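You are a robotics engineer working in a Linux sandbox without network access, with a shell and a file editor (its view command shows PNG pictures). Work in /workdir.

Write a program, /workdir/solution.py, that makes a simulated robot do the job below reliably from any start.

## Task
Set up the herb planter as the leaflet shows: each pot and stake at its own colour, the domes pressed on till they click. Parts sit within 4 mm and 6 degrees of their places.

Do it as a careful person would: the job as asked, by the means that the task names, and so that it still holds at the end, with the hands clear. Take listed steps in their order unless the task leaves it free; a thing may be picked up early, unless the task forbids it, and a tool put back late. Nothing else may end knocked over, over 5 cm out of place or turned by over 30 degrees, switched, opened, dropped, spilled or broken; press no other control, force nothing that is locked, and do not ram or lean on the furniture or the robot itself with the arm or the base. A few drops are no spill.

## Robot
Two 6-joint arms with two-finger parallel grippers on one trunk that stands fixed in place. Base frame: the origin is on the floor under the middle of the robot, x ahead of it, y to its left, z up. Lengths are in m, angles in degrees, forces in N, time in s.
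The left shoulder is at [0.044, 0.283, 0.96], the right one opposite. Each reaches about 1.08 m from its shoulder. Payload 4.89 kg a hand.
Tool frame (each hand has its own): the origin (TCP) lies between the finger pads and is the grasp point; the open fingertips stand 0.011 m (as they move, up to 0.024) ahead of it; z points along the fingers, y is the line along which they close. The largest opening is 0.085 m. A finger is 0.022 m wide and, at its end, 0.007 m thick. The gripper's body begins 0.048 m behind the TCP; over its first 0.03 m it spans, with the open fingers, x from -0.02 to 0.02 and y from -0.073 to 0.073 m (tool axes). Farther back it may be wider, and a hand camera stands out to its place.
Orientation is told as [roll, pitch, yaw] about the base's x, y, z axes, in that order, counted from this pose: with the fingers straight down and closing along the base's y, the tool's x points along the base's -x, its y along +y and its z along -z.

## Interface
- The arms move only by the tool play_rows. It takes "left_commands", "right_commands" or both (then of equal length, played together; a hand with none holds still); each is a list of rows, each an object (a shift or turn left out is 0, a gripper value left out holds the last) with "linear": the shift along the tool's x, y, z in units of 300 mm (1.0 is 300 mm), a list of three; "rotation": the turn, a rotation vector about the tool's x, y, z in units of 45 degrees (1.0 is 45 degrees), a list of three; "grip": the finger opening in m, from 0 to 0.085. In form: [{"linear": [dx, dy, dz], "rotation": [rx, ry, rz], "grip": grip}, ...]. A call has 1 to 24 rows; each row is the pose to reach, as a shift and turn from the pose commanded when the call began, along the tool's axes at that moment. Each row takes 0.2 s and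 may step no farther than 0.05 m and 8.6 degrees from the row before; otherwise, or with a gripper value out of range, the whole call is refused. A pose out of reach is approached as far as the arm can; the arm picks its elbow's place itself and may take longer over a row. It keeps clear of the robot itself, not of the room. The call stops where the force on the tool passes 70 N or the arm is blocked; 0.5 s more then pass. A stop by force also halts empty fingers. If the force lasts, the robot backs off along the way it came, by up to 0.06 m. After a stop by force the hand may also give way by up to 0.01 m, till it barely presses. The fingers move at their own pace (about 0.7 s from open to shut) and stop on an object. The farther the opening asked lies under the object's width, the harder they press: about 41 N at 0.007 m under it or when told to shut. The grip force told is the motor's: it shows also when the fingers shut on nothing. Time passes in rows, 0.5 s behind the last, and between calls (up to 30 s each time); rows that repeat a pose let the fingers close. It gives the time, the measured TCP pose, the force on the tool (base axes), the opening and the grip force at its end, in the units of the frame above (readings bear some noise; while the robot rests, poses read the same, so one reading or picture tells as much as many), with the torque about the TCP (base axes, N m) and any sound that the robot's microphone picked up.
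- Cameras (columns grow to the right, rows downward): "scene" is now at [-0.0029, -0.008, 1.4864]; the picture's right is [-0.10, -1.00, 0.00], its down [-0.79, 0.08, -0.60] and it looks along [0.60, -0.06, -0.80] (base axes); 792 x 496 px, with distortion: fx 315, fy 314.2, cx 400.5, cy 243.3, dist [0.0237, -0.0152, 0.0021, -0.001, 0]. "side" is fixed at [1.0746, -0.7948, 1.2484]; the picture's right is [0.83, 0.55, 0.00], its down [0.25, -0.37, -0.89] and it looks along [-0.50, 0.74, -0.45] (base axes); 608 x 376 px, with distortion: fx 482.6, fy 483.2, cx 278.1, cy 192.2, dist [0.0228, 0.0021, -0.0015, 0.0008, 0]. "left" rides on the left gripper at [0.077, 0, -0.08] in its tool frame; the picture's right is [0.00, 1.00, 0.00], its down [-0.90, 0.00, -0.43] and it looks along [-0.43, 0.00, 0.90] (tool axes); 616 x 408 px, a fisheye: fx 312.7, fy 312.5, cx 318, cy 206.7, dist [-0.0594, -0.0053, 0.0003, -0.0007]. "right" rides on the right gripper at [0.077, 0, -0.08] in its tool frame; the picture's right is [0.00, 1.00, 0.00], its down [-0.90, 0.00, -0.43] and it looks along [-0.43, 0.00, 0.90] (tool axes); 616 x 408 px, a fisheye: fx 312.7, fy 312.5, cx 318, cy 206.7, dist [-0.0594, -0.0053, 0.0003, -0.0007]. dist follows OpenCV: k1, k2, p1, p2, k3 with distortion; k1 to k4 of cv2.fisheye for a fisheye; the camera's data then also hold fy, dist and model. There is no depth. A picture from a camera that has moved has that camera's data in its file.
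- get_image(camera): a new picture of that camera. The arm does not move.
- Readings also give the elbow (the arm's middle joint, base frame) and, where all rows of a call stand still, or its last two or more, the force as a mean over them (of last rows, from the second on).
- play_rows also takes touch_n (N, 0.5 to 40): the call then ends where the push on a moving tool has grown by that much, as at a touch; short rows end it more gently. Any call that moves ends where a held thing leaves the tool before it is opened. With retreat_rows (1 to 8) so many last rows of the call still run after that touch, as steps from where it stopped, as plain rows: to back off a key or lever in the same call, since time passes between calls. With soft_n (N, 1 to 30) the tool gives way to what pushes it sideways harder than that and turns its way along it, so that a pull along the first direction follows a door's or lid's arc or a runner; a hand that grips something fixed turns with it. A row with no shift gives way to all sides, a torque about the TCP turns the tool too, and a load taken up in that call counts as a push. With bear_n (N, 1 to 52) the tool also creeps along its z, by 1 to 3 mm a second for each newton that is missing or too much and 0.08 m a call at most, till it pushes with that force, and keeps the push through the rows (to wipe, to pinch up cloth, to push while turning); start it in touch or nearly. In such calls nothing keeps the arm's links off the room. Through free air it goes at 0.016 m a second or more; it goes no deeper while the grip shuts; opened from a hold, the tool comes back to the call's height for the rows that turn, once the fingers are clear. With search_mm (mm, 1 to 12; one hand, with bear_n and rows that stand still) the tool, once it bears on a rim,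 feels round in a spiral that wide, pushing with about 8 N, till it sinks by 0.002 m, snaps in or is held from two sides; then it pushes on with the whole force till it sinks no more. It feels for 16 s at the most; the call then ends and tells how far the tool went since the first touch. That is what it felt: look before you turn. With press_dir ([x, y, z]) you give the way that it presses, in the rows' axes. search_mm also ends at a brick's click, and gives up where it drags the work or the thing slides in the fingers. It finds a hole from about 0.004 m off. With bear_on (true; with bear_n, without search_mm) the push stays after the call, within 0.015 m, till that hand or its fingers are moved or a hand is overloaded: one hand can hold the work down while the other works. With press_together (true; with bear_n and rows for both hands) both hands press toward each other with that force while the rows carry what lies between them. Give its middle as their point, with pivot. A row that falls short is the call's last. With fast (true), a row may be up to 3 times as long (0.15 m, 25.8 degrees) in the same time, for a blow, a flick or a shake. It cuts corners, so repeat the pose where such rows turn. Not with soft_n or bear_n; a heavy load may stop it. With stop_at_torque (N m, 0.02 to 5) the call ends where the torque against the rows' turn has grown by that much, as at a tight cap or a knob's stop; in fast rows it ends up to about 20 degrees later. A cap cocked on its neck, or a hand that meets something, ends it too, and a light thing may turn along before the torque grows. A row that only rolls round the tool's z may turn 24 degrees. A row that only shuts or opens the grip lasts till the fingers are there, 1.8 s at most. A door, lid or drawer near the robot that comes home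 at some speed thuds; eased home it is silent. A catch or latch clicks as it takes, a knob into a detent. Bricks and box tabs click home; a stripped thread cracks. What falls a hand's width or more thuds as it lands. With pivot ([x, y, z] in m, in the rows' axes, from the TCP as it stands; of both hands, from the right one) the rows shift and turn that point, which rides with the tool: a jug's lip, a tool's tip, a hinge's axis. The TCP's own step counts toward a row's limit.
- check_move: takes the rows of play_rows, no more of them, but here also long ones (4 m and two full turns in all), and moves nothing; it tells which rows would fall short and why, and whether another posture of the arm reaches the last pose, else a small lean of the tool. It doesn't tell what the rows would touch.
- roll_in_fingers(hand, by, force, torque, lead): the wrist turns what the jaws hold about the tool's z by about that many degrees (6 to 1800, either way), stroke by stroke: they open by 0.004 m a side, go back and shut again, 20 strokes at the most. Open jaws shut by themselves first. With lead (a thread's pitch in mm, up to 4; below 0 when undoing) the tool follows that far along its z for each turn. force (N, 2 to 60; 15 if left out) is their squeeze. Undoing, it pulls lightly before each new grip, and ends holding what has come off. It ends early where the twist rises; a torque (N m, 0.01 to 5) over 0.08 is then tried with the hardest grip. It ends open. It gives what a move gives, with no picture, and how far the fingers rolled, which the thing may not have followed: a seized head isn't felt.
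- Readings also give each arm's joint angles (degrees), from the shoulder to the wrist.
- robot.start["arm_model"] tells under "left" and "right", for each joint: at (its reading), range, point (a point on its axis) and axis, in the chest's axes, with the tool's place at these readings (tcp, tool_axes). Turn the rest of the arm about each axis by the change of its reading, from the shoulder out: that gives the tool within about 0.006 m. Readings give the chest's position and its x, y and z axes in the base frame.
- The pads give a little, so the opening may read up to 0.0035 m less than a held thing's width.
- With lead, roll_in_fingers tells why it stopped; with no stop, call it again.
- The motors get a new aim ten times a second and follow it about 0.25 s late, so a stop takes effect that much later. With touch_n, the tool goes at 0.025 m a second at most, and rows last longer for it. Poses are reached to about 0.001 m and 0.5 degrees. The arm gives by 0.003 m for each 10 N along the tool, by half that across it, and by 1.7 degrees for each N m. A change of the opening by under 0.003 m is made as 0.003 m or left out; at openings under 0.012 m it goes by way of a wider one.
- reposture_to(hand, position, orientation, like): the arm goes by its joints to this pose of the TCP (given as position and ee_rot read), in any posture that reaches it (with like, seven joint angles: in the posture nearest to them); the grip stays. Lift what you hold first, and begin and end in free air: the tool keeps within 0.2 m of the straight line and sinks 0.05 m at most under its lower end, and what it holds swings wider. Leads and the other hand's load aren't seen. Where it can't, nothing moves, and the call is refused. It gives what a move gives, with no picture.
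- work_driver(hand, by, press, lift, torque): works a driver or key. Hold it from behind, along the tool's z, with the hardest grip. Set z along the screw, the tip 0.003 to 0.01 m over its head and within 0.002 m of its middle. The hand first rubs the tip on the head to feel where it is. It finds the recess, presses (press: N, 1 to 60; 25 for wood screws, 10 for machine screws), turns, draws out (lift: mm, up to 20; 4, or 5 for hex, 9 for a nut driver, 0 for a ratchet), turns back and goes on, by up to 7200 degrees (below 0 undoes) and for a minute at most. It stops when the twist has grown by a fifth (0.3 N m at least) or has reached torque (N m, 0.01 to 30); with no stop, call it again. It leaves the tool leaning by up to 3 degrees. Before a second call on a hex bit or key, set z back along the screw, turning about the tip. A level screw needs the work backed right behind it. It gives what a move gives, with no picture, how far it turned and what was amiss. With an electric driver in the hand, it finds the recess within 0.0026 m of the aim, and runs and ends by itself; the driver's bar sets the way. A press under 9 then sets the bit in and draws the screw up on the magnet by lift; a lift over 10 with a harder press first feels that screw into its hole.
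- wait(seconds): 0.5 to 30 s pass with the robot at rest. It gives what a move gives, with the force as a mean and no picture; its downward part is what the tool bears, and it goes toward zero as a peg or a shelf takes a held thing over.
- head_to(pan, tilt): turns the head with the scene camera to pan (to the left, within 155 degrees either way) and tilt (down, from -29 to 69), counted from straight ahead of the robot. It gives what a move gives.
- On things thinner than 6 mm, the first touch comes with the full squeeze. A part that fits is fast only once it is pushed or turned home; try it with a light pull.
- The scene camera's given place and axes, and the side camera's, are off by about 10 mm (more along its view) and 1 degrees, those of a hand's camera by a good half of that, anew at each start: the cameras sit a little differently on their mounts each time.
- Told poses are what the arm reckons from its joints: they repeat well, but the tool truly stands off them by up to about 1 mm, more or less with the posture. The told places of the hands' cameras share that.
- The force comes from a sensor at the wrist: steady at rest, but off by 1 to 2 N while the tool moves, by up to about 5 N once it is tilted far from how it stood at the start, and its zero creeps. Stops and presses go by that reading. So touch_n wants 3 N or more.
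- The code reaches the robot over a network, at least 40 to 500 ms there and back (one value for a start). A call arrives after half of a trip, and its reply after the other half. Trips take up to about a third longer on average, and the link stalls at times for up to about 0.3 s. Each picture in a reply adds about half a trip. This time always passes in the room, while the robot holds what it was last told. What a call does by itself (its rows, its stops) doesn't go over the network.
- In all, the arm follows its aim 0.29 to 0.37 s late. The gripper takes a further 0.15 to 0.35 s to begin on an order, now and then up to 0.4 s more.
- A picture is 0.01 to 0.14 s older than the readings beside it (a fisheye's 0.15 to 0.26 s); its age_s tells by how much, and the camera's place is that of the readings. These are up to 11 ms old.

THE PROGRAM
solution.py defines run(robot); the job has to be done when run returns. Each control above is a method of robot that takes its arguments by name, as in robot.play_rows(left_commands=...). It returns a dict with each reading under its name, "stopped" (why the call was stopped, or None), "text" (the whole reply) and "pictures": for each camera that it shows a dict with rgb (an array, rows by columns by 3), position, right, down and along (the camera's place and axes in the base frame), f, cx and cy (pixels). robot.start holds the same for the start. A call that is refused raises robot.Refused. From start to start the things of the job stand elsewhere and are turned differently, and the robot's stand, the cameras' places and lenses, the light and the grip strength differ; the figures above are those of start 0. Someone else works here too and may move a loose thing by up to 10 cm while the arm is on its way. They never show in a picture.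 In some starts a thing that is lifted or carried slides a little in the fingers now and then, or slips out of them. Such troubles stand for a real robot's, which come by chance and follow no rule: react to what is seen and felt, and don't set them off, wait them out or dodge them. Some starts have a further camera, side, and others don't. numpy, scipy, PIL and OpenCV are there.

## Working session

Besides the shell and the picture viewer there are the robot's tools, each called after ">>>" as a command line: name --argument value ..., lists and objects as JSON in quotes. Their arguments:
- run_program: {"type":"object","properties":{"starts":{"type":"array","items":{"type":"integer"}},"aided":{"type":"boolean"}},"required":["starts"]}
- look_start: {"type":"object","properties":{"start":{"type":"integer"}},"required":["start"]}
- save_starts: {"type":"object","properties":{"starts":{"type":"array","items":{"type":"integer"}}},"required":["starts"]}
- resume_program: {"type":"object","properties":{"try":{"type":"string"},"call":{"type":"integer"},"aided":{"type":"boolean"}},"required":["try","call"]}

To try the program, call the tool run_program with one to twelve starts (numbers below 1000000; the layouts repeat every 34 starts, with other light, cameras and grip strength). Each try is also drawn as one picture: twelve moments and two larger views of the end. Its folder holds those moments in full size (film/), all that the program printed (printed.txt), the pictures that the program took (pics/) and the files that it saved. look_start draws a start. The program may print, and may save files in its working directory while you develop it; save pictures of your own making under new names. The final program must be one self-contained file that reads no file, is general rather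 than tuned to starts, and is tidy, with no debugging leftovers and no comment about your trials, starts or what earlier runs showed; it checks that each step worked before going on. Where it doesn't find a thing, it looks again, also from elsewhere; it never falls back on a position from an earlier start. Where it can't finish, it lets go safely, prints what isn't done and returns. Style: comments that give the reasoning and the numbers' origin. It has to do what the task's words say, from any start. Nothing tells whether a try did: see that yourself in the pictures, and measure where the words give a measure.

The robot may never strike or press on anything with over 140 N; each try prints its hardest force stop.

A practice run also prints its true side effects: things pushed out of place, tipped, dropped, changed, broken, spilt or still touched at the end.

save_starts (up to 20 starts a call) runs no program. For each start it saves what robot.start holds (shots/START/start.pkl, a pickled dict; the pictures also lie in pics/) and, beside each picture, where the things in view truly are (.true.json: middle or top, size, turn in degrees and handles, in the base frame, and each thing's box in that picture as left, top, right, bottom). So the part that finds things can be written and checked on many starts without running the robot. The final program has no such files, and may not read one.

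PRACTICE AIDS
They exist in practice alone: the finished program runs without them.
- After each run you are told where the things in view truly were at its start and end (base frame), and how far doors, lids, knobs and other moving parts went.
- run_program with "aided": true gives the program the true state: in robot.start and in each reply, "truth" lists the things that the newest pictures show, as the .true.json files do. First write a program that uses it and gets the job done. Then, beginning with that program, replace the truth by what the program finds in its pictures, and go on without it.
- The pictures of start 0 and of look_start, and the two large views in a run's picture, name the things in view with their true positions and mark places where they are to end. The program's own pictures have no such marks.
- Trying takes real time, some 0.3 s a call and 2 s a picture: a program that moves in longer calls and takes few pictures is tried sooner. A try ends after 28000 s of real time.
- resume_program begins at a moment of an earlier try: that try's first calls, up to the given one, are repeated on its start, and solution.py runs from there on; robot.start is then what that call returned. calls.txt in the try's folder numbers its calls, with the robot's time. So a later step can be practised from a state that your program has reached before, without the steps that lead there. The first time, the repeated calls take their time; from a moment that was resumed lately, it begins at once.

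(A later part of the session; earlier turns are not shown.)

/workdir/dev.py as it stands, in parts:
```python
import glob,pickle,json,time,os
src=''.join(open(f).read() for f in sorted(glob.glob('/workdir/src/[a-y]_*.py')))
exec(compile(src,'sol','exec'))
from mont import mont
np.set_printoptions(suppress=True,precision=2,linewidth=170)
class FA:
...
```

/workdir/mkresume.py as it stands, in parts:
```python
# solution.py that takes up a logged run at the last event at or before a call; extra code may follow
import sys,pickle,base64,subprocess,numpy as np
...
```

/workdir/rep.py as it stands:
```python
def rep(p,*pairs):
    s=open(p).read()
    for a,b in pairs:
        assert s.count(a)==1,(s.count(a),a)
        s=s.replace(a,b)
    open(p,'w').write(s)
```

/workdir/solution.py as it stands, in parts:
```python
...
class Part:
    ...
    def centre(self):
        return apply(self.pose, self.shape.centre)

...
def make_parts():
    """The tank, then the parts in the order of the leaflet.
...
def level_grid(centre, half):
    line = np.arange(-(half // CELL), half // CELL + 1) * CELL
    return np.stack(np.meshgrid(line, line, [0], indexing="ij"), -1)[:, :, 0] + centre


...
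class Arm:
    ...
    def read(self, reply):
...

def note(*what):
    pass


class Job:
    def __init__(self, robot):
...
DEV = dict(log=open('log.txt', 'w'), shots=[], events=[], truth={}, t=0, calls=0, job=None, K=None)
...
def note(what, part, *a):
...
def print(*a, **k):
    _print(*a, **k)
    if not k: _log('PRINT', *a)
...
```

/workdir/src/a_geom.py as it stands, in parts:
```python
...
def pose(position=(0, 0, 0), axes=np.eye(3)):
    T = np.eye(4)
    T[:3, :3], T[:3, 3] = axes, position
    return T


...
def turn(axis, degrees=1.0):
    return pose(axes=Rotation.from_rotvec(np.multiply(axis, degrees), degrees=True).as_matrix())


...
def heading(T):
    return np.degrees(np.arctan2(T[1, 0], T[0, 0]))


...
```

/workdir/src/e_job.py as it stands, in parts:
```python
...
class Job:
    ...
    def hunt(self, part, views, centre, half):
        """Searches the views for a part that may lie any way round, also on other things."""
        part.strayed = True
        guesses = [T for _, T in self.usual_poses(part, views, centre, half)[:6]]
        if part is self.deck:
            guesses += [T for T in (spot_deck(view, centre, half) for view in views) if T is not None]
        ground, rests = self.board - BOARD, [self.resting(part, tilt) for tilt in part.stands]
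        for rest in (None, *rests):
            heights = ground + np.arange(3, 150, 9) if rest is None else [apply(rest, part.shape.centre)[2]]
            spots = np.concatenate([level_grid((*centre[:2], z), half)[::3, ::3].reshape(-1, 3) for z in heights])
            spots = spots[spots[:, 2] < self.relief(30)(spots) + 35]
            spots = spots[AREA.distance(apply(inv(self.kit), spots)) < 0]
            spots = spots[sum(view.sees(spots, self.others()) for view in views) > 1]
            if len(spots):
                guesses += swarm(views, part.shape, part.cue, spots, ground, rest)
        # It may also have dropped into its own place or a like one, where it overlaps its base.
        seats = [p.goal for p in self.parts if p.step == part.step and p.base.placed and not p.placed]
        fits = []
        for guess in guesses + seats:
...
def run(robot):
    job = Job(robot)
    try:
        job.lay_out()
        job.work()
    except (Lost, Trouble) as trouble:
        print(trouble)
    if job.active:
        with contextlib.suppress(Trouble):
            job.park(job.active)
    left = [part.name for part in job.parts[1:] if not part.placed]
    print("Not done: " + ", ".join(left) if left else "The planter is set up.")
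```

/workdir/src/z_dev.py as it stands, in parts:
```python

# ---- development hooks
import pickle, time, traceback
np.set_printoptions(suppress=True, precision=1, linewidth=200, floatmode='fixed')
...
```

View /workdir/v/a.png

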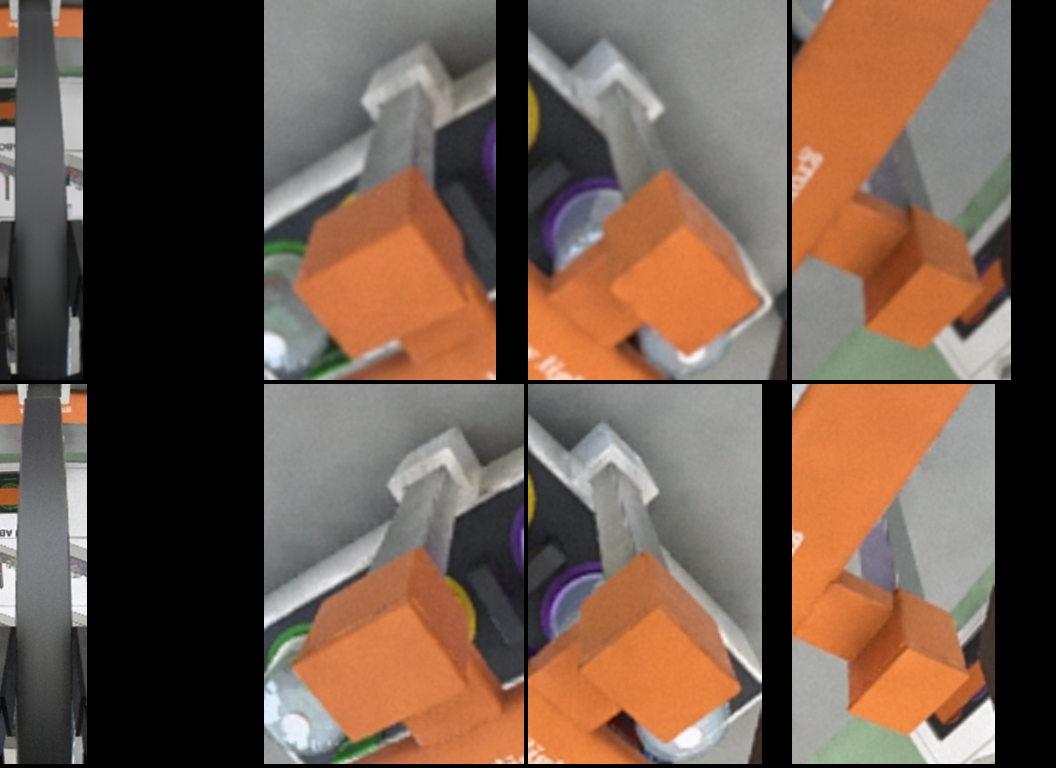

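```bash
cd /workdir; cat > mkfinal.py <<'E'
import glob,re,ast
s=''.join(open(f).read() for f in sorted(glob.glob('src/[a-y]_*.py')))
s=s.replace('def note(*what):\n    pass\n\n\n','')
s=''.join(l for l in s.splitlines(True) if not re.match(r'\s*(note\(|shares = fit\.share)',l))
open('solution.py','w').write(s.rstrip()+'\n')
tree=ast.parse(s); names=[n.id for n in ast.walk(tree) if isinstance(n,ast.Name) and isinstance(n.ctx,ast.Load)]+[n.attr for n in ast.walk(tree) if isinstance(n,ast.Attribute) and isinstance(n.ctx,ast.Load)]
defs=[n.name for n in ast.walk(tree) if isinstance(n,(ast.FunctionDef,ast.ClassDef))]+[n.id for n in ast.walk(tree) if isinstance(n,ast.Name) and isinstance(n.ctx,ast.Store)]+[n.attr for n in ast.walk(tree) if isinstance(n,ast.Attribute) and isinstance(n.ctx,ast.Store)]
print('unused:',sorted({d for d in defs if d not in names}))
print('lines',s.count('\n'),'long:',[(i+1,len(l)) for i,l in enumerate(s.splitlines()) if len(l)>110])
print('words:',re.findall(r'(?i)\b(?:note|truth|trial|debug|DEV|earlier|practice|pickle|open\()\w*',s))
E
python mkfinal.py; grep -n "heading(\|level(" solution.py
```

```text
unused: ['_', '__init__', 'level']
lines 1627 long: [(1200, 114)]
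words: []
60:def heading(T):
64:def level(T):
66:    return pose(T[:3, 3]) @ turn(Z, heading(T))
```

```bash
cd /workdir; python - <<'E'
from rep import rep
H='''def heading(T):
    return np.degrees(np.arctan2(T[1, 0], T[0, 0]))


def level(T):
    """The same place and heading, standing upright."""
    return pose(T[:3, 3]) @ turn(Z, heading(T))


'''
rep('src/a_geom.py',(H,''))
rep('src/z_dev.py',('# ---- development hooks\n','# ---- development hooks\n'+H))
rep('dev.py',('from mont import mont\n','from mont import mont\n'+H))
rep('src/e_job.py',
('''            spots = np.concatenate([level_grid((*centre[:2], z), half)[::3, ::3].reshape(-1, 3) for z in heights])
''','''            spots = np.reshape([level_grid((*centre[:2], z), half)[::3, ::3] for z in heights], (-1, 3))
'''),
('''    except (Lost, Trouble) as trouble:
        print(trouble)
    if job.active''','''    except (Lost, Trouble, robot.Refused) as trouble:
        print(trouble)
    if job.active'''))
E
python mkfinal.py; python t32.py 2>&1 | head -3 | cut -c1-150; python -c "
import solution; print('imports', len(solution.make_parts()))"; rm -rf old/src_029; cp -r src old/src_029; cp solution.py old/solution_029.py; md5sum solution.py
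```

```text
unused: ['_', '__init__']
lines 1618 long: []
words: []
027_start21 mast range(77, 81)
   FOUND 0.57 269 [-0.05  1.    0.  ] [-0.44 -0.85 -0.6 ]
   27s [(6.9, '', [260, 181, 757]), (6.5, 'like', [126, 355, 755]), (6.1, 'like', [148, 355, 755]), (6.1, 'like', [80, 355, 755]), (5.6, 'like', [179,
imports 17
97b9100e1cf9756547b976e2c7ba9ad4  solution.py
```

>>> run_program --starts '[100,101,102,103,104,105,106,107,108,109,110,111]'

```text
start 100: the program ran to its end; ended at 768 s after 422 calls; force stops 0; side effects: none; picture: runs/029_start100/film.png
truly, at the start (base frame, m): pot deck middle [0.61, -0.09, 0.773], turned -45.0 degrees; basil seedling pot middle [0.519, 0.11, 0.786], turned -147.0 degrees; basil stake middle [0.612, 0.28, 0.779], turned -45.0 degrees; dill seedling pot middle [0.359, 0.087, 0.786], turned 28.0 degrees; dill stake middle [0.545, 0.212, 0.779], turned -45.0 degrees; thyme seedling pot middle [0.453, 0.184, 0.786], turned -45.0 degrees; thyme stake middle [0.646, 0.314, 0.779], turned -45.0 degrees; cress seedling pot middle [0.443, 0.037, 0.786], turned 89.0 degrees; cress stake middle [0.578, 0.246, 0.779], turned -45.0 degrees; water gauge middle [0.896, -0.118, 0.795], turned -45.0 degrees; lamp mast middle [0.983, -0.135, 0.766], turned -45.0 degrees; grow lamp middle [0.814, 0.114, 0.768], turned -45.0 degrees; clear dome middle [0.855, -0.185, 0.774], turned -61.0 degrees; clear dome middle [0.85, -0.405, 0.763], turned -128.0 degrees; clear dome middle [0.897, -0.283, 0.774], turned -117.0 degrees; clear dome middle [0.768, -0.236, 0.774], turned -148.0 degrees
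truly, at the end (base frame, m): pot deck middle [0.704, 0.004, 0.821], turned -45.0 degrees; basil seedling pot middle [0.634, 0.086, 0.816], turned -132.0 degrees; basil stake middle [0.605, 0.057, 0.815], turned -45.0 degrees; dill seedling pot middle [0.679, 0.041, 0.816], turned -37.0 degrees; dill stake middle [0.649, 0.013, 0.815], turned -45.0 degrees; thyme seedling pot middle [0.742, -0.022, 0.816], turned -109.0 degrees; thyme stake middle [0.712, -0.051, 0.815], turned -45.0 degrees; cress seedling pot middle [0.786, -0.068, 0.816], turned 45.0 degrees; cress stake middle [0.757, -0.096, 0.815], turned -44.0 degrees; water gauge middle [0.783, -0.117, 0.806], turned 70.0 degrees; lamp mast middle [0.748, 0.048, 0.881], turned 135.0 degrees; grow lamp middle [0.724, 0.024, 0.967], turned -45.0 degrees; clear dome middle [0.742, -0.022, 0.845], turned -74.0 degrees; clear dome middle [0.679, 0.041, 0.845], turned -133.0 degrees; clear dome middle [0.634, 0.086, 0.845], turned -70.0 degrees; clear dome middle [0.786, -0.068, 0.845], turned -173.0 degrees
The planter is set up.

start 101: the program ran to its end; ended at 832 s after 437 calls; force stops 0; side effects: none; picture: runs/029_start101/film.png
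truly, at the start (base frame, m): pot deck middle [0.575, -0.125, 0.773], turned -45.0 degrees; basil seedling pot middle [0.446, 0.044, 0.786], turned 140.0 degrees; basil stake middle [0.577, 0.245, 0.779], turned -45.0 degrees; dill seedling pot middle [0.354, 0.085, 0.786], turned -45.0 degrees; dill stake middle [0.509, 0.177, 0.779], turned -45.0 degrees; thyme seedling pot middle [0.414, 0.167, 0.786], turned -139.0 degrees; thyme stake middle [0.611, 0.278, 0.779], turned -45.0 degrees; cress seedling pot middle [0.399, -0.013, 0.786], turned -137.0 degrees; cress stake middle [0.543, 0.211, 0.779], turned -45.0 degrees; water gauge middle [0.861, -0.154, 0.795], turned -45.0 degrees; lamp mast middle [0.947, -0.17, 0.766], turned -45.0 degrees; grow lamp middle [0.779, 0.079, 0.768], turned -45.0 degrees; clear dome middle [0.806, -0.207, 0.774], turned 127.0 degrees; clear dome middle [0.824, -0.38, 0.77], turned -100.0 degrees; clear dome middle [0.848, -0.283, 0.774], turned -45.0 degrees; clear dome middle [0.687, -0.306, 0.774], turned 10.0 degrees
truly, at the end (base frame, m): pot deck middle [0.668, -0.031, 0.821], turned -45.0 degrees; basil seedling pot middle [0.597, 0.051, 0.816], turned 135.0 degrees; basil stake middle [0.568, 0.022, 0.815], turned -45.0 degrees; dill seedling pot middle [0.642, 0.006, 0.816], turned -112.0 degrees; dill stake middle [0.613, -0.022, 0.815], turned -45.0 degrees; thyme seedling pot middle [0.706, -0.058, 0.816], turned 158.0 degrees; thyme stake middle [0.677, -0.086, 0.815], turned -45.0 degrees; cress seedling pot middle [0.751, -0.102, 0.816], turned 178.0 degrees; cress stake middle [0.721, -0.13, 0.815], turned -45.0 degrees; water gauge middle [0.748, -0.151, 0.806], turned 71.0 degrees; lamp mast middle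 [0.713, 0.012, 0.881], turned 135.0 degrees; grow lamp middle [0.689, -0.011, 0.967], turned -45.0 degrees; clear dome middle [0.706, -0.058, 0.845], turned 132.0 degrees; clear dome middle [0.597, 0.051, 0.845], turned -73.0 degrees; clear dome middle [0.751, -0.102, 0.845], turned -50.0 degrees; clear dome middle [0.642, 0.006, 0.845], turned 4.0 degrees
The planter is set up.

start 102: the program ran to its end; ended at 819 s after 391 calls; force stops 0; side effects: none; picture: runs/029_start102/film.png
truly, at the start (base frame, m): pot deck middle [0.539, -0.161, 0.773], turned -45.0 degrees; basil seedling pot middle [0.441, 0.054, 0.786], turned -45.0 degrees; basil stake middle [0.542, 0.209, 0.779], turned -45.0 degrees; dill seedling pot middle [0.318, 0.049, 0.786], turned -45.0 degrees; dill stake middle [0.474, 0.141, 0.779], turned -45.0 degrees; thyme seedling pot middle [0.407, 0.168, 0.786], turned -11.0 degrees; thyme stake middle [0.576, 0.243, 0.779], turned -45.0 degrees; cress seedling pot middle [0.377, -0.009, 0.786], turned -45.0 degrees; cress stake middle [0.508, 0.175, 0.779], turned -45.0 degrees; water gauge middle [0.825, -0.189, 0.795], turned -45.0 degrees; lamp mast middle [0.912, -0.205, 0.766], turned -45.0 degrees; grow lamp middle [0.744, 0.043, 0.768], turned -45.0 degrees; clear dome middle [0.777, -0.258, 0.774], turned -54.0 degrees; clear dome middle [0.769, -0.405, 0.774], turned -169.0 degrees; clear dome middle [0.813, -0.318, 0.774], turned -45.0 degrees; clear dome middle [0.699, -0.303, 0.774], turned -55.0 degrees
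truly, at the end (base frame, m): pot deck middle [0.633, -0.066, 0.821], turned -45.0 degrees; basil seedling pot middle [0.563, 0.015, 0.816], turned -59.0 degrees; basil stake middle [0.533, -0.013, 0.815], turned -45.0 degrees; dill seedling pot middle [0.608, -0.028, 0.816], turned -111.0 degrees; dill stake middle [0.578, -0.058, 0.815], turned -45.0 degrees; thyme seedling pot middle [0.671, -0.093, 0.816], turned -76.0 degrees; thyme stake middle [0.642, -0.122, 0.815], turned -45.0 degrees; cress seedling pot middle [0.716, -0.137, 0.816], turned -89.0 degrees; cress stake middle [0.687, -0.166, 0.815], turned -45.0 degrees; water gauge middle [0.714, -0.186, 0.806], turned -40.0 degrees; lamp mast middle [0.677, -0.023, 0.881], turned 135.0 degrees; grow lamp middle [0.654, -0.047, 0.967], turned -45.0 degrees; clear dome middle [0.671, -0.093, 0.845], turned -81.0 degrees; clear dome middle [0.563, 0.015, 0.845], turned -113.0 degrees; clear dome middle [0.608, -0.028, 0.845], turned -40.0 degrees; clear dome middle [0.716, -0.137, 0.845], turned -72.0 degrees
The planter is set up.

start 103: the program ran to its end; ended at 773 s after 404 calls; force stops 0; side effects: none; picture: runs/029_start103/film.png
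truly, at the start (base frame, m): pot deck middle [0.61, -0.09, 0.773], turned -45.0 degrees; basil seedling pot middle [0.511, 0.125, 0.786], turned -45.0 degrees; basil stake middle [0.612, 0.28, 0.779], turned -45.0 degrees; dill seedling pot middle [0.389, 0.12, 0.786], turned -45.0 degrees; dill stake middle [0.545, 0.212, 0.779], turned -45.0 degrees; thyme seedling pot middle [0.491, 0.238, 0.786], turned -44.0 degrees; thyme stake middle [0.646, 0.314, 0.779], turned -45.0 degrees; cress seedling pot middle [0.448, 0.061, 0.786], turned -45.0 degrees; cress stake middle [0.578, 0.246, 0.779], turned -45.0 degrees; water gauge middle [0.896, -0.118, 0.795], turned -45.0 degrees; lamp mast middle [0.983, -0.135, 0.766], turned -45.0 degrees; grow lamp middle [0.814, 0.114, 0.768], turned -45.0 degrees; clear dome middle [0.845, -0.172, 0.774], turned 67.0 degrees; clear dome middle [0.795, -0.34, 0.774], turned 59.0 degrees; clear dome middle [0.884, -0.248, 0.774], turned -45.0 degrees; clear dome middle [0.742, -0.269, 0.774], turned -66.0 degrees
truly, at the end (base frame, m): pot deck middle [0.705, 0.004, 0.821], turned -45.0 degrees; basil seedling pot middle [0.635, 0.086, 0.816], turned -51.0 degrees; basil stake middle [0.605, 0.057, 0.815], turned -45.0 degrees; dill seedling pot middle [0.679, 0.041, 0.816], turned -111.0 degrees; dill stake middle [0.65, 0.012, 0.815], turned -45.0 degrees; thyme seedling pot middle [0.742, -0.023, 0.816], turned -99.0 degrees; thyme stake middle [0.714, -0.052, 0.815], turned -46.0 degrees; cress seedling pot middle [0.788, -0.067, 0.816], turned -88.0 degrees; cress stake middle [0.759, -0.096, 0.815], turned -45.0 degrees; water gauge middle [0.785, -0.115, 0.806], turned 69.0 degrees; lamp mast middle [0.748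, 0.048, 0.881], turned 135.0 degrees; grow lamp middle [0.724, 0.024, 0.967], turned -45.0 degrees; clear dome middle [0.635, 0.086, 0.845], turned 93.0 degrees; clear dome middle [0.679, 0.041, 0.845], turned 39.0 degrees; clear dome middle [0.742, -0.023, 0.845], turned -49.0 degrees; clear dome middle [0.788, -0.067, 0.845], turned -80.0 degrees
The planter is set up.

start 104: the program ran to its end; ended at 811 s after 431 calls; force stops 0; side effects: none; picture: runs/029_start104/film.png
truly, at the start (base frame, m): pot deck middle [0.575, -0.125, 0.773], turned -45.0 degrees; basil seedling pot middle [0.476, 0.09, 0.786], turned -45.0 degrees; basil stake middle [0.577, 0.245, 0.779], turned -45.0 degrees; dill seedling pot middle [0.354, 0.085, 0.786], turned -45.0 degrees; dill stake middle [0.509, 0.177, 0.779], turned -45.0 degrees; thyme seedling pot middle [0.412, 0.141, 0.786], turned -45.0 degrees; thyme stake middle [0.611, 0.278, 0.779], turned -45.0 degrees; cress seedling pot middle [0.401, 0.001, 0.786], turned 76.0 degrees; cress stake middle [0.543, 0.211, 0.779], turned -45.0 degrees; water gauge middle [0.861, -0.154, 0.795], turned -45.0 degrees; lamp mast middle [0.947, -0.17, 0.766], turned -45.0 degrees; grow lamp middle [0.779, 0.079, 0.768], turned -45.0 degrees; clear dome middle [0.819, -0.214, 0.774], turned 53.0 degrees; clear dome middle [0.774, -0.373, 0.774], turned 120.0 degrees; clear dome middle [0.848, -0.283, 0.774], turned -45.0 degrees; clear dome middle [0.75, -0.26, 0.774], turned 32.0 degrees
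truly, at the end (base frame, m): pot deck middle [0.669, -0.032, 0.821], turned -45.0 degrees; basil seedling pot middle [0.598, 0.05, 0.816], turned -50.0 degrees; basil stake middle [0.569, 0.021, 0.815], turned -45.0 degrees; dill seedling pot middle [0.643, 0.005, 0.816], turned -111.0 degrees; dill stake middle [0.614, -0.024, 0.815], turned -45.0 degrees; thyme seedling pot middle [0.707, -0.059, 0.816], turned -109.0 degrees; thyme stake middle [0.678, -0.087, 0.815], turned -45.0 degrees; cress seedling pot middle [0.751, -0.103, 0.816], turned 31.0 degrees; cress stake middle [0.722, -0.132, 0.815], turned -46.0 degrees; water gauge middle [0.749, -0.152, 0.806], turned 71.0 degrees; lamp mast middle [0.712, 0.012, 0.881], turned 135.0 degrees; grow lamp middle [0.689, -0.011, 0.967], turned -45.0 degrees; clear dome middle [0.751, -0.103, 0.845], turned 48.0 degrees; clear dome middle [0.598, 0.05, 0.845], turned 144.0 degrees; clear dome middle [0.643, 0.005, 0.845], turned -30.0 degrees; clear dome middle [0.707, -0.059, 0.845], turned 30.0 degrees
The planter is set up.

start 105: the program ran to its end; ended at 843 s after 410 calls; force stops 0; side effects: none; picture: runs/029_start105/film.png
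truly, at the start (base frame, m): pot deck middle [0.575, -0.125, 0.773], turned -45.0 degrees; basil seedling pot middle [0.475, 0.107, 0.786], turned 132.0 degrees; basil stake middle [0.577, 0.245, 0.779], turned -45.0 degrees; dill seedling pot middle [0.354, 0.085, 0.786], turned -45.0 degrees; dill stake middle [0.509, 0.177, 0.779], turned -45.0 degrees; thyme seedling pot middle [0.428, 0.166, 0.786], turned -128.0 degrees; thyme stake middle [0.611, 0.279, 0.779], turned -45.0 degrees; cress seedling pot middle [0.384, 0.005, 0.786], turned -67.0 degrees; cress stake middle [0.543, 0.211, 0.779], turned -45.0 degrees; water gauge middle [0.861, -0.153, 0.795], turned -45.0 degrees; lamp mast middle [0.948, -0.17, 0.766], turned -45.0 degrees; grow lamp middle [0.779, 0.079, 0.768], turned -45.0 degrees; clear dome middle [0.79, -0.24, 0.774], turned 134.0 degrees; clear dome middle [0.774, -0.419, 0.769], turned 71.0 degrees; clear dome middle [0.85, -0.313, 0.774], turned 35.0 degrees; clear dome middle [0.726, -0.288, 0.774], turned -45.0 degrees
truly, at the end (base frame, m): pot deck middle [0.669, -0.031, 0.821], turned -45.0 degrees; basil seedling pot middle [0.597, 0.051, 0.816], turned 127.0 degrees; basil stake middle [0.569, 0.022, 0.815], turned -45.0 degrees; dill seedling pot middle [0.643, 0.006, 0.816], turned -112.0 degrees; dill stake middle [0.613, -0.023, 0.815], turned -45.0 degrees; thyme seedling pot middle [0.707, -0.057, 0.816], turned 168.0 degrees; thyme stake middle [0.677, -0.086, 0.815], turned -45.0 degrees; cress seedling pot middle [0.75, -0.102, 0.816], turned -112.0 degrees; cress stake middle [0.722, -0.13, 0.815], turned -45.0 degrees; water gauge middle [0.748, -0.151, 0.806], turned 70.0 degrees; lamp mast middle [0.713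, 0.012, 0.881], turned 135.0 degrees; grow lamp middle [0.689, -0.011, 0.967], turned -45.0 degrees; clear dome middle [0.707, -0.057, 0.845], turned 128.0 degrees; clear dome middle [0.597, 0.051, 0.845], turned 99.0 degrees; clear dome middle [0.643, 0.006, 0.845], turned 30.0 degrees; clear dome middle [0.75, -0.102, 0.845], turned -40.0 degrees
the dome for the red pot isn't where it was seen
The planter is set up.

start 106: the program ran to its end; ended at 916 s after 452 calls; force stops 0; side effects: none; picture: runs/029_start106/film.png
truly, at the start (base frame, m): pot deck middle [0.575, -0.125, 0.773], turned -45.0 degrees; basil seedling pot middle [0.489, 0.076, 0.786], turned 40.0 degrees; basil stake middle [0.577, 0.245, 0.779], turned -45.0 degrees; dill seedling pot middle [0.383, 0.126, 0.786], turned 66.0 degrees; dill stake middle [0.509, 0.177, 0.779], turned -45.0 degrees; thyme seedling pot middle [0.446, 0.206, 0.786], turned -74.0 degrees; thyme stake middle [0.611, 0.278, 0.779], turned -45.0 degrees; cress seedling pot middle [0.412, 0.026, 0.786], turned -45.0 degrees; cress stake middle [0.543, 0.211, 0.779], turned -45.0 degrees; water gauge middle [0.861, -0.154, 0.795], turned -45.0 degrees; lamp mast middle [0.947, -0.17, 0.766], turned -45.0 degrees; grow lamp middle [0.73, 0.154, 0.768], turned -42.0 degrees; clear dome middle [0.794, -0.202, 0.774], turned -65.0 degrees; clear dome middle [0.784, -0.369, 0.774], turned -89.0 degrees; clear dome middle [0.83, -0.29, 0.774], turned 71.0 degrees; clear dome middle [0.715, -0.272, 0.774], turned 81.0 degrees
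truly, at the end (base frame, m): pot deck middle [0.669, -0.032, 0.821], turned -45.0 degrees; basil seedling pot middle [0.598, 0.051, 0.816], turned 64.0 degrees; basil stake middle [0.569, 0.022, 0.815], turned -45.0 degrees; dill seedling pot middle [0.643, 0.006, 0.816], turned -1.0 degrees; dill stake middle [0.613, -0.023, 0.815], turned -45.0 degrees; thyme seedling pot middle [0.706, -0.057, 0.816], turned -140.0 degrees; thyme stake middle [0.677, -0.087, 0.815], turned -45.0 degrees; cress seedling pot middle [0.751, -0.103, 0.816], turned -79.0 degrees; cress stake middle [0.722, -0.131, 0.815], turned -45.0 degrees; water gauge middle [0.748, -0.152, 0.806], turned 68.0 degrees; lamp mast middle [0.712, 0.012, 0.881], turned 135.0 degrees; grow lamp middle [0.689, -0.011, 0.967], turned -45.0 degrees; clear dome middle [0.598, 0.051, 0.845], turned 2.0 degrees; clear dome middle [0.643, 0.006, 0.845], turned -94.0 degrees; clear dome middle [0.751, -0.103, 0.845], turned 66.0 degrees; clear dome middle [0.706, -0.057, 0.845], turned 77.0 degrees
the part slipped out of the fingers
The planter is set up.

start 107: the program ran to its end; ended at 1015 s after 367 calls; force stops 0; side effects: none; picture: runs/029_start107/film.png
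truly, at the start (base frame, m): pot deck middle [0.575, -0.125, 0.773], turned -45.0 degrees; basil seedling pot middle [0.508, 0.113, 0.786], turned -138.0 degrees; basil stake middle [0.577, 0.245, 0.779], turned -45.0 degrees; dill seedling pot middle [0.354, 0.085, 0.786], turned -45.0 degrees; dill stake middle [0.509, 0.177, 0.779], turned -45.0 degrees; thyme seedling pot middle [0.415, 0.177, 0.786], turned -131.0 degrees; thyme stake middle [0.611, 0.278, 0.779], turned -45.0 degrees; cress seedling pot middle [0.385, 0.013, 0.786], turned 138.0 degrees; cress stake middle [0.543, 0.211, 0.779], turned -45.0 degrees; water gauge middle [0.861, -0.154, 0.795], turned -45.0 degrees; lamp mast middle [0.947, -0.17, 0.766], turned -45.0 degrees; grow lamp middle [0.779, 0.079, 0.768], turned -45.0 degrees; clear dome middle [0.806, -0.193, 0.774], turned 130.0 degrees; clear dome middle [0.78, -0.426, 0.769], turned -2.0 degrees; clear dome middle [0.836, -0.36, 0.772], turned 108.0 degrees; clear dome middle [0.737, -0.287, 0.774], turned -94.0 degrees
truly, at the end (base frame, m): pot deck middle [0.668, -0.031, 0.821], turned -45.0 degrees; basil seedling pot middle [0.598, 0.051, 0.816], turned -152.0 degrees; basil stake middle [0.577, 0.245, 0.779], turned -45.0 degrees; dill seedling pot middle [0.643, 0.007, 0.816], turned -111.0 degrees; dill stake middle [0.509, 0.177, 0.779], turned -45.0 degrees; thyme seedling pot middle [0.413, 0.043, 0.776], turned -61.0 degrees; thyme stake middle [0.611, 0.278, 0.779], turned -45.0 degrees; cress seedling pot middle [0.751, -0.101, 0.816], turned 115.0 degrees; cress stake middle [0.543, 0.211, 0.779], turned -45.0 degrees; water gauge middle [0.861, -0.154, 0.795], turned -45.0 degrees; lamp mast middle [0.947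, -0.17, 0.766], turned -45.0 degrees; grow lamp middle [0.779, 0.079, 0.768], turned -45.0 degrees; clear dome middle [0.806, -0.193, 0.774], turned 130.0 degrees; clear dome middle [0.78, -0.426, 0.769], turned -2.0 degrees; clear dome middle [0.837, -0.36, 0.772], turned 108.0 degrees; clear dome middle [0.737, -0.287, 0.774], turned -94.0 degrees
the part slipped out of the fingers
the purple pot isn't where it was seen
the purple pot isn't where it was seen
the purple pot isn't to be seen
the purple pot isn't to be seen
the purple pot isn't to be seen
giving up on the purple pot
Not done: purple pot, dome for the green pot, dome for the yellow pot, dome for the purple pot, dome for the red pot, green stake, yellow stake, purple stake, red stake, gauge, mast, lamp

start 108: the program ran to its end; ended at 799 s after 387 calls; force stops 0; side effects: none; picture: runs/029_start108/film.png
truly, at the start (base frame, m): pot deck middle [0.575, -0.125, 0.773], turned -45.0 degrees; basil seedling pot middle [0.48, 0.073, 0.786], turned 59.0 degrees; basil stake middle [0.577, 0.245, 0.779], turned -45.0 degrees; dill seedling pot middle [0.371, 0.102, 0.786], turned -139.0 degrees; dill stake middle [0.509, 0.177, 0.779], turned -45.0 degrees; thyme seedling pot middle [0.422, 0.187, 0.786], turned 108.0 degrees; thyme stake middle [0.611, 0.278, 0.779], turned -45.0 degrees; cress seedling pot middle [0.412, 0.026, 0.786], turned -45.0 degrees; cress stake middle [0.543, 0.211, 0.779], turned -45.0 degrees; water gauge middle [0.861, -0.154, 0.795], turned -45.0 degrees; lamp mast middle [0.947, -0.17, 0.766], turned -45.0 degrees; grow lamp middle [0.779, 0.079, 0.768], turned -45.0 degrees; clear dome middle [0.79, -0.224, 0.774], turned -45.0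 degrees; clear dome middle [0.786, -0.396, 0.771], turned -31.0 degrees; clear dome middle [0.848, -0.283, 0.774], turned -45.0 degrees; clear dome middle [0.715, -0.318, 0.774], turned -77.0 degrees
truly, at the end (base frame, m): pot deck middle [0.669, -0.032, 0.821], turned -45.0 degrees; basil seedling pot middle [0.599, 0.05, 0.816], turned 73.0 degrees; basil stake middle [0.57, 0.021, 0.815], turned -45.0 degrees; dill seedling pot middle [0.643, 0.006, 0.816], turned 155.0 degrees; dill stake middle [0.614, -0.024, 0.815], turned -45.0 degrees; thyme seedling pot middle [0.706, -0.059, 0.816], turned 43.0 degrees; thyme stake middle [0.677, -0.087, 0.815], turned -45.0 degrees; cress seedling pot middle [0.751, -0.103, 0.816], turned -90.0 degrees; cress stake middle [0.721, -0.132, 0.815], turned -45.0 degrees; water gauge middle [0.748, -0.152, 0.806], turned 71.0 degrees; lamp mast middle [0.713, 0.012, 0.881], turned 135.0 degrees; grow lamp middle [0.689, -0.011, 0.967], turned -45.0 degrees; clear dome middle [0.751, -0.103, 0.845], turned -49.0 degrees; clear dome middle [0.599, 0.05, 0.845], turned 32.0 degrees; clear dome middle [0.706, -0.059, 0.845], turned -51.0 degrees; clear dome middle [0.643, 0.006, 0.845], turned -92.0 degrees
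The planter is set up.

start 109: the program ran to its end; ended at 729 s after 401 calls; force stops 0; side effects: none; picture: runs/029_start109/film.png
truly, at the start (base frame, m): pot deck middle [0.575, -0.125, 0.773], turned -45.0 degrees; basil seedling pot middle [0.487, 0.105, 0.786], turned -96.0 degrees; basil stake middle [0.577, 0.245, 0.779], turned -45.0 degrees; dill seedling pot middle [0.381, 0.128, 0.786], turned 179.0 degrees; dill stake middle [0.509, 0.177, 0.779], turned -45.0 degrees; thyme seedling pot middle [0.446, 0.205, 0.786], turned -137.0 degrees; thyme stake middle [0.611, 0.278, 0.779], turned -45.0 degrees; cress seedling pot middle [0.427, 0.018, 0.786], turned -49.0 degrees; cress stake middle [0.543, 0.211, 0.779], turned -45.0 degrees; water gauge middle [0.861, -0.154, 0.795], turned -45.0 degrees; lamp mast middle [0.947, -0.17, 0.766], turned -45.0 degrees; grow lamp middle [0.779, 0.079, 0.768], turned -45.0 degrees; clear dome middle [0.79, -0.224, 0.774], turned -45.0 degrees; clear dome middle [0.795, -0.414, 0.769], turned 38.0 degrees; clear dome middle [0.867, -0.329, 0.772], turned -124.0 degrees; clear dome middle [0.726, -0.288, 0.774], turned -45.0 degrees
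truly, at the end (base frame, m): pot deck middle [0.667, -0.032, 0.821], turned -45.0 degrees; basil seedling pot middle [0.596, 0.05, 0.816], turned -101.0 degrees; basil stake middle [0.567, 0.021, 0.815], turned -45.0 degrees; dill seedling pot middle [0.641, 0.005, 0.816], turned 110.0 degrees; dill stake middle [0.612, -0.023, 0.815], turned -45.0 degrees; thyme seedling pot middle [0.705, -0.058, 0.816], turned 158.0 degrees; thyme stake middle [0.676, -0.087, 0.815], turned -45.0 degrees; cress seedling pot middle [0.75, -0.103, 0.816], turned -94.0 degrees; cress stake middle [0.72, -0.132, 0.815], turned -45.0 degrees; water gauge middle [0.747, -0.152, 0.806], turned 71.0 degrees; lamp mast middle [0.713, 0.012, 0.881], turned 135.0 degrees; grow lamp middle [0.689, -0.012, 0.967], turned -45.0 degrees; clear dome middle [0.705, -0.058, 0.845], turned -39.0 degrees; clear dome middle [0.596, 0.05, 0.845], turned 64.0 degrees; clear dome middle [0.641, 0.005, 0.845], turned -117.0 degrees; clear dome middle [0.75, -0.103, 0.845], turned -58.0 degrees
The planter is set up.

start 110: the program ran to its end; ended at 819 s after 401 calls; force stops 0; side effects: none; picture: runs/029_start110/film.png
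truly, at the start (base frame, m): pot deck middle [0.575, -0.125, 0.773], turned -45.0 degrees; basil seedling pot middle [0.476, 0.09, 0.786], turned -45.0 degrees; basil stake middle [0.577, 0.245, 0.779], turned -45.0 degrees; dill seedling pot middle [0.354, 0.085, 0.786], turned -45.0 degrees; dill stake middle [0.509, 0.177, 0.779], turned -45.0 degrees; thyme seedling pot middle [0.408, 0.135, 0.786], turned 31.0 degrees; thyme stake middle [0.611, 0.278, 0.779], turned -45.0 degrees; cress seedling pot middle [0.444, 0.025, 0.786], turned 54.0 degrees; cress stake middle [0.543, 0.211, 0.779], turned -45.0 degrees; water gauge middle [0.861, -0.154, 0.795], turned -45.0 degrees; lamp mast middle [0.947, -0.17, 0.766], turned -45.0 degrees; grow lamp middle [0.779, 0.079, 0.768], turned -45.0 degrees; clear dome middle [0.79, -0.224, 0.774], turned -45.0 degrees; clear dome middle [0.844, -0.402, 0.763], turned -63.0 degrees; clear dome middle [0.856, -0.295, 0.774], turned -65.0 degrees; clear dome middle [0.742, -0.27, 0.774], turned -45.0 degrees
truly, at the end (base frame, m): pot deck middle [0.669, -0.031, 0.821], turned -45.0 degrees; basil seedling pot middle [0.599, 0.051, 0.816], turned -50.0 degrees; basil stake middle [0.569, 0.022, 0.815], turned -44.0 degrees; dill seedling pot middle [0.644, 0.006, 0.816], turned -111.0 degrees; dill stake middle [0.614, -0.023, 0.815], turned -45.0 degrees; thyme seedling pot middle [0.707, -0.057, 0.816], turned -34.0 degrees; thyme stake middle [0.678, -0.086, 0.815], turned -45.0 degrees; cress seedling pot middle [0.752, -0.102, 0.816], turned 8.0 degrees; cress stake middle [0.722, -0.131, 0.815], turned -45.0 degrees; water gauge middle [0.749, -0.151, 0.806], turned 70.0 degrees; lamp mast middle [0.713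, 0.012, 0.881], turned 135.0 degrees; grow lamp middle [0.689, -0.011, 0.967], turned -45.0 degrees; clear dome middle [0.644, 0.006, 0.845], turned -130.0 degrees; clear dome middle [0.752, -0.102, 0.845], turned -68.0 degrees; clear dome middle [0.599, 0.051, 0.845], turned -21.0 degrees; clear dome middle [0.707, -0.057, 0.845], turned -56.0 degrees
The planter is set up.

start 111: the program ran to its end; ended at 852 s after 434 calls; force stops 0; side effects: none; picture: runs/029_start111/film.png
truly, at the start (base frame, m): pot deck middle [0.595, 0.218, 0.773], turned 0.0 degrees; basil seedling pot middle [0.369, 0.308, 0.786], turned -66.0 degrees; basil stake middle [0.335, 0.481, 0.779], turned 0.0 degrees; dill seedling pot middle [0.279, 0.213, 0.786], turned 114.0 degrees; dill stake middle [0.335, 0.385, 0.779], turned 0.0 degrees; thyme seedling pot middle [0.269, 0.305, 0.786], turned -123.0 degrees; thyme stake middle [0.335, 0.529, 0.779], turned 0.0 degrees; cress seedling pot middle [0.369, 0.181, 0.786], turned -4.0 degrees; cress stake middle [0.335, 0.433, 0.779], turned 0.0 degrees; water gauge middle [0.817, 0.4, 0.795], turned 0.0 degrees; lamp mast middle [0.89, 0.45, 0.766], turned 0.0 degrees; grow lamp middle [0.608, 0.51, 0.768], turned -178.0 degrees; clear dome middle [0.817, 0.3, 0.774], turned 0.0 degrees; clear dome middle [0.962, 0.165, 0.769], turned 59.0 degrees; clear dome middle [0.9, 0.3, 0.774], turned 0.0 degrees; clear dome middle [0.83, 0.222, 0.774], turned 107.0 degrees
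truly, at the end (base frame, m): pot deck middle [0.596, 0.351, 0.821], turned 0.0 degrees; basil seedling pot middle [0.488, 0.359, 0.816], turned -65.0 degrees; basil stake middle [0.488, 0.318, 0.815], turned 0.0 degrees; dill seedling pot middle [0.552, 0.358, 0.816], turned 143.0 degrees; dill stake middle [0.551, 0.318, 0.815], turned 0.0 degrees; thyme seedling pot middle [0.642, 0.358, 0.816], turned -133.0 degrees; thyme stake middle [0.641, 0.317, 0.815], turned 0.0 degrees; cress seedling pot middle [0.704, 0.358, 0.816], turned 22.0 degrees; cress stake middle [0.704, 0.317, 0.815], turned 0.0 degrees; water gauge middle [0.737, 0.322, 0.806], turned -71.0 degrees; lamp mast middle [0.595, 0.412, 0.881], turned -180.0 degrees; grow lamp middle [0.595, 0.379, 0.967], turned 0.0 degrees; clear dome middle [0.704, 0.358, 0.845], turned 9.0 degrees; clear dome middle [0.488, 0.359, 0.845], turned 160.0 degrees; clear dome middle [0.552, 0.358, 0.845], turned 31.0 degrees; clear dome middle [0.642, 0.358, 0.845], turned 107.0 degrees
the part slipped out of the fingers
The planter is set up.
```

```bash
cd /workdir; md5sum solution.py; ls runs/029_start107 | head; ls runs/029_start107/pics | grep png | tr '\n' ' ' | cut -c1-1500; echo; cat runs/029_start107/pics/$(ls runs/029_start107/pics | grep json | sed -n 40p) | cut -c1-900; sed -n 1,3p runs/029_start107/calls.txt
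```

```text
97b9100e1cf9756547b976e2c7ba9ad4  solution.py
calls.txt
film
film.png
pics
printed.txt
solution.py
000_left.png 000_right.png 000_scene.png 000_side.png 008_left.png 012_left.png 015_left.png 019_left.png 022_left.png 027_left.png 031_left.png 035_left.png 040_right.png 044_right.png 048_right.png 053_right.png 056_right.png 062_right.png 065_right.png 070_right.png 075_right.png 079_right.png 082_right.png 086_right.png 089_right.png 093_right.png 096_right.png 099_right.png 103_right.png 107_right.png 115_right.png 121_right.png 124_right.png 132_right.png 139_right.png 142_right.png 150_right.png 156_right.png 159_right.png 172_right.png 175_right.png 178_right.png 182_right.png 186_right.png 193_right.png 199_right.png 203_right.png 216_right.png 219_right.png 222_right.png 226_right.png 230_right.png 233_right.png 236_right.png 239_right.png 243_right.png 247_right.png 250_right.png 253_right.png 256_right.png 259_right.png 263_right.png 266_right.png 269_right.png 272_right.png 276_right.png 279_right.png 282_right.png 285_right.png 288_right.png 291_right.png 294_right.png 297_right.png 301_right.png 304_right.png 307_right.png 310_right.png 314_right.png 317_right.png 320_right.png 323_right.png 327_right.png 330_right.png 333_right.png 336_right.png 339_right.png 342_right.png 345_right.png 348_right.png 352_right.png 355_right.png 358_right.png 361_right.png 365_right.png 368_right.png 371_right.png 374_right.png 378_right.png 381_right.png 384_right.png 387_right.png 390_right.png 393_right.png 396_right.png 399_right.png 403_right.png 406_right.png 409_right.pn

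{"position": [0.5847, 0.0937, 1.0004], "right": [0.2563, 0.9666, 0.0033], "down": [0.9352, -0.2471, -0.2537], "along": [-0.2444, 0.0681, -0.9673], "f": 312.7, "cx": 318.0, "cy": 206.7, "fy": 312.5, "dist": [-0.0594, -0.0053, 0.0003, -0.0007], "model": "fisheye", "age_s": 0.182}
1 4.6 s play_rows
2 8.0 s play_rows
3 8.2 s check_move
```

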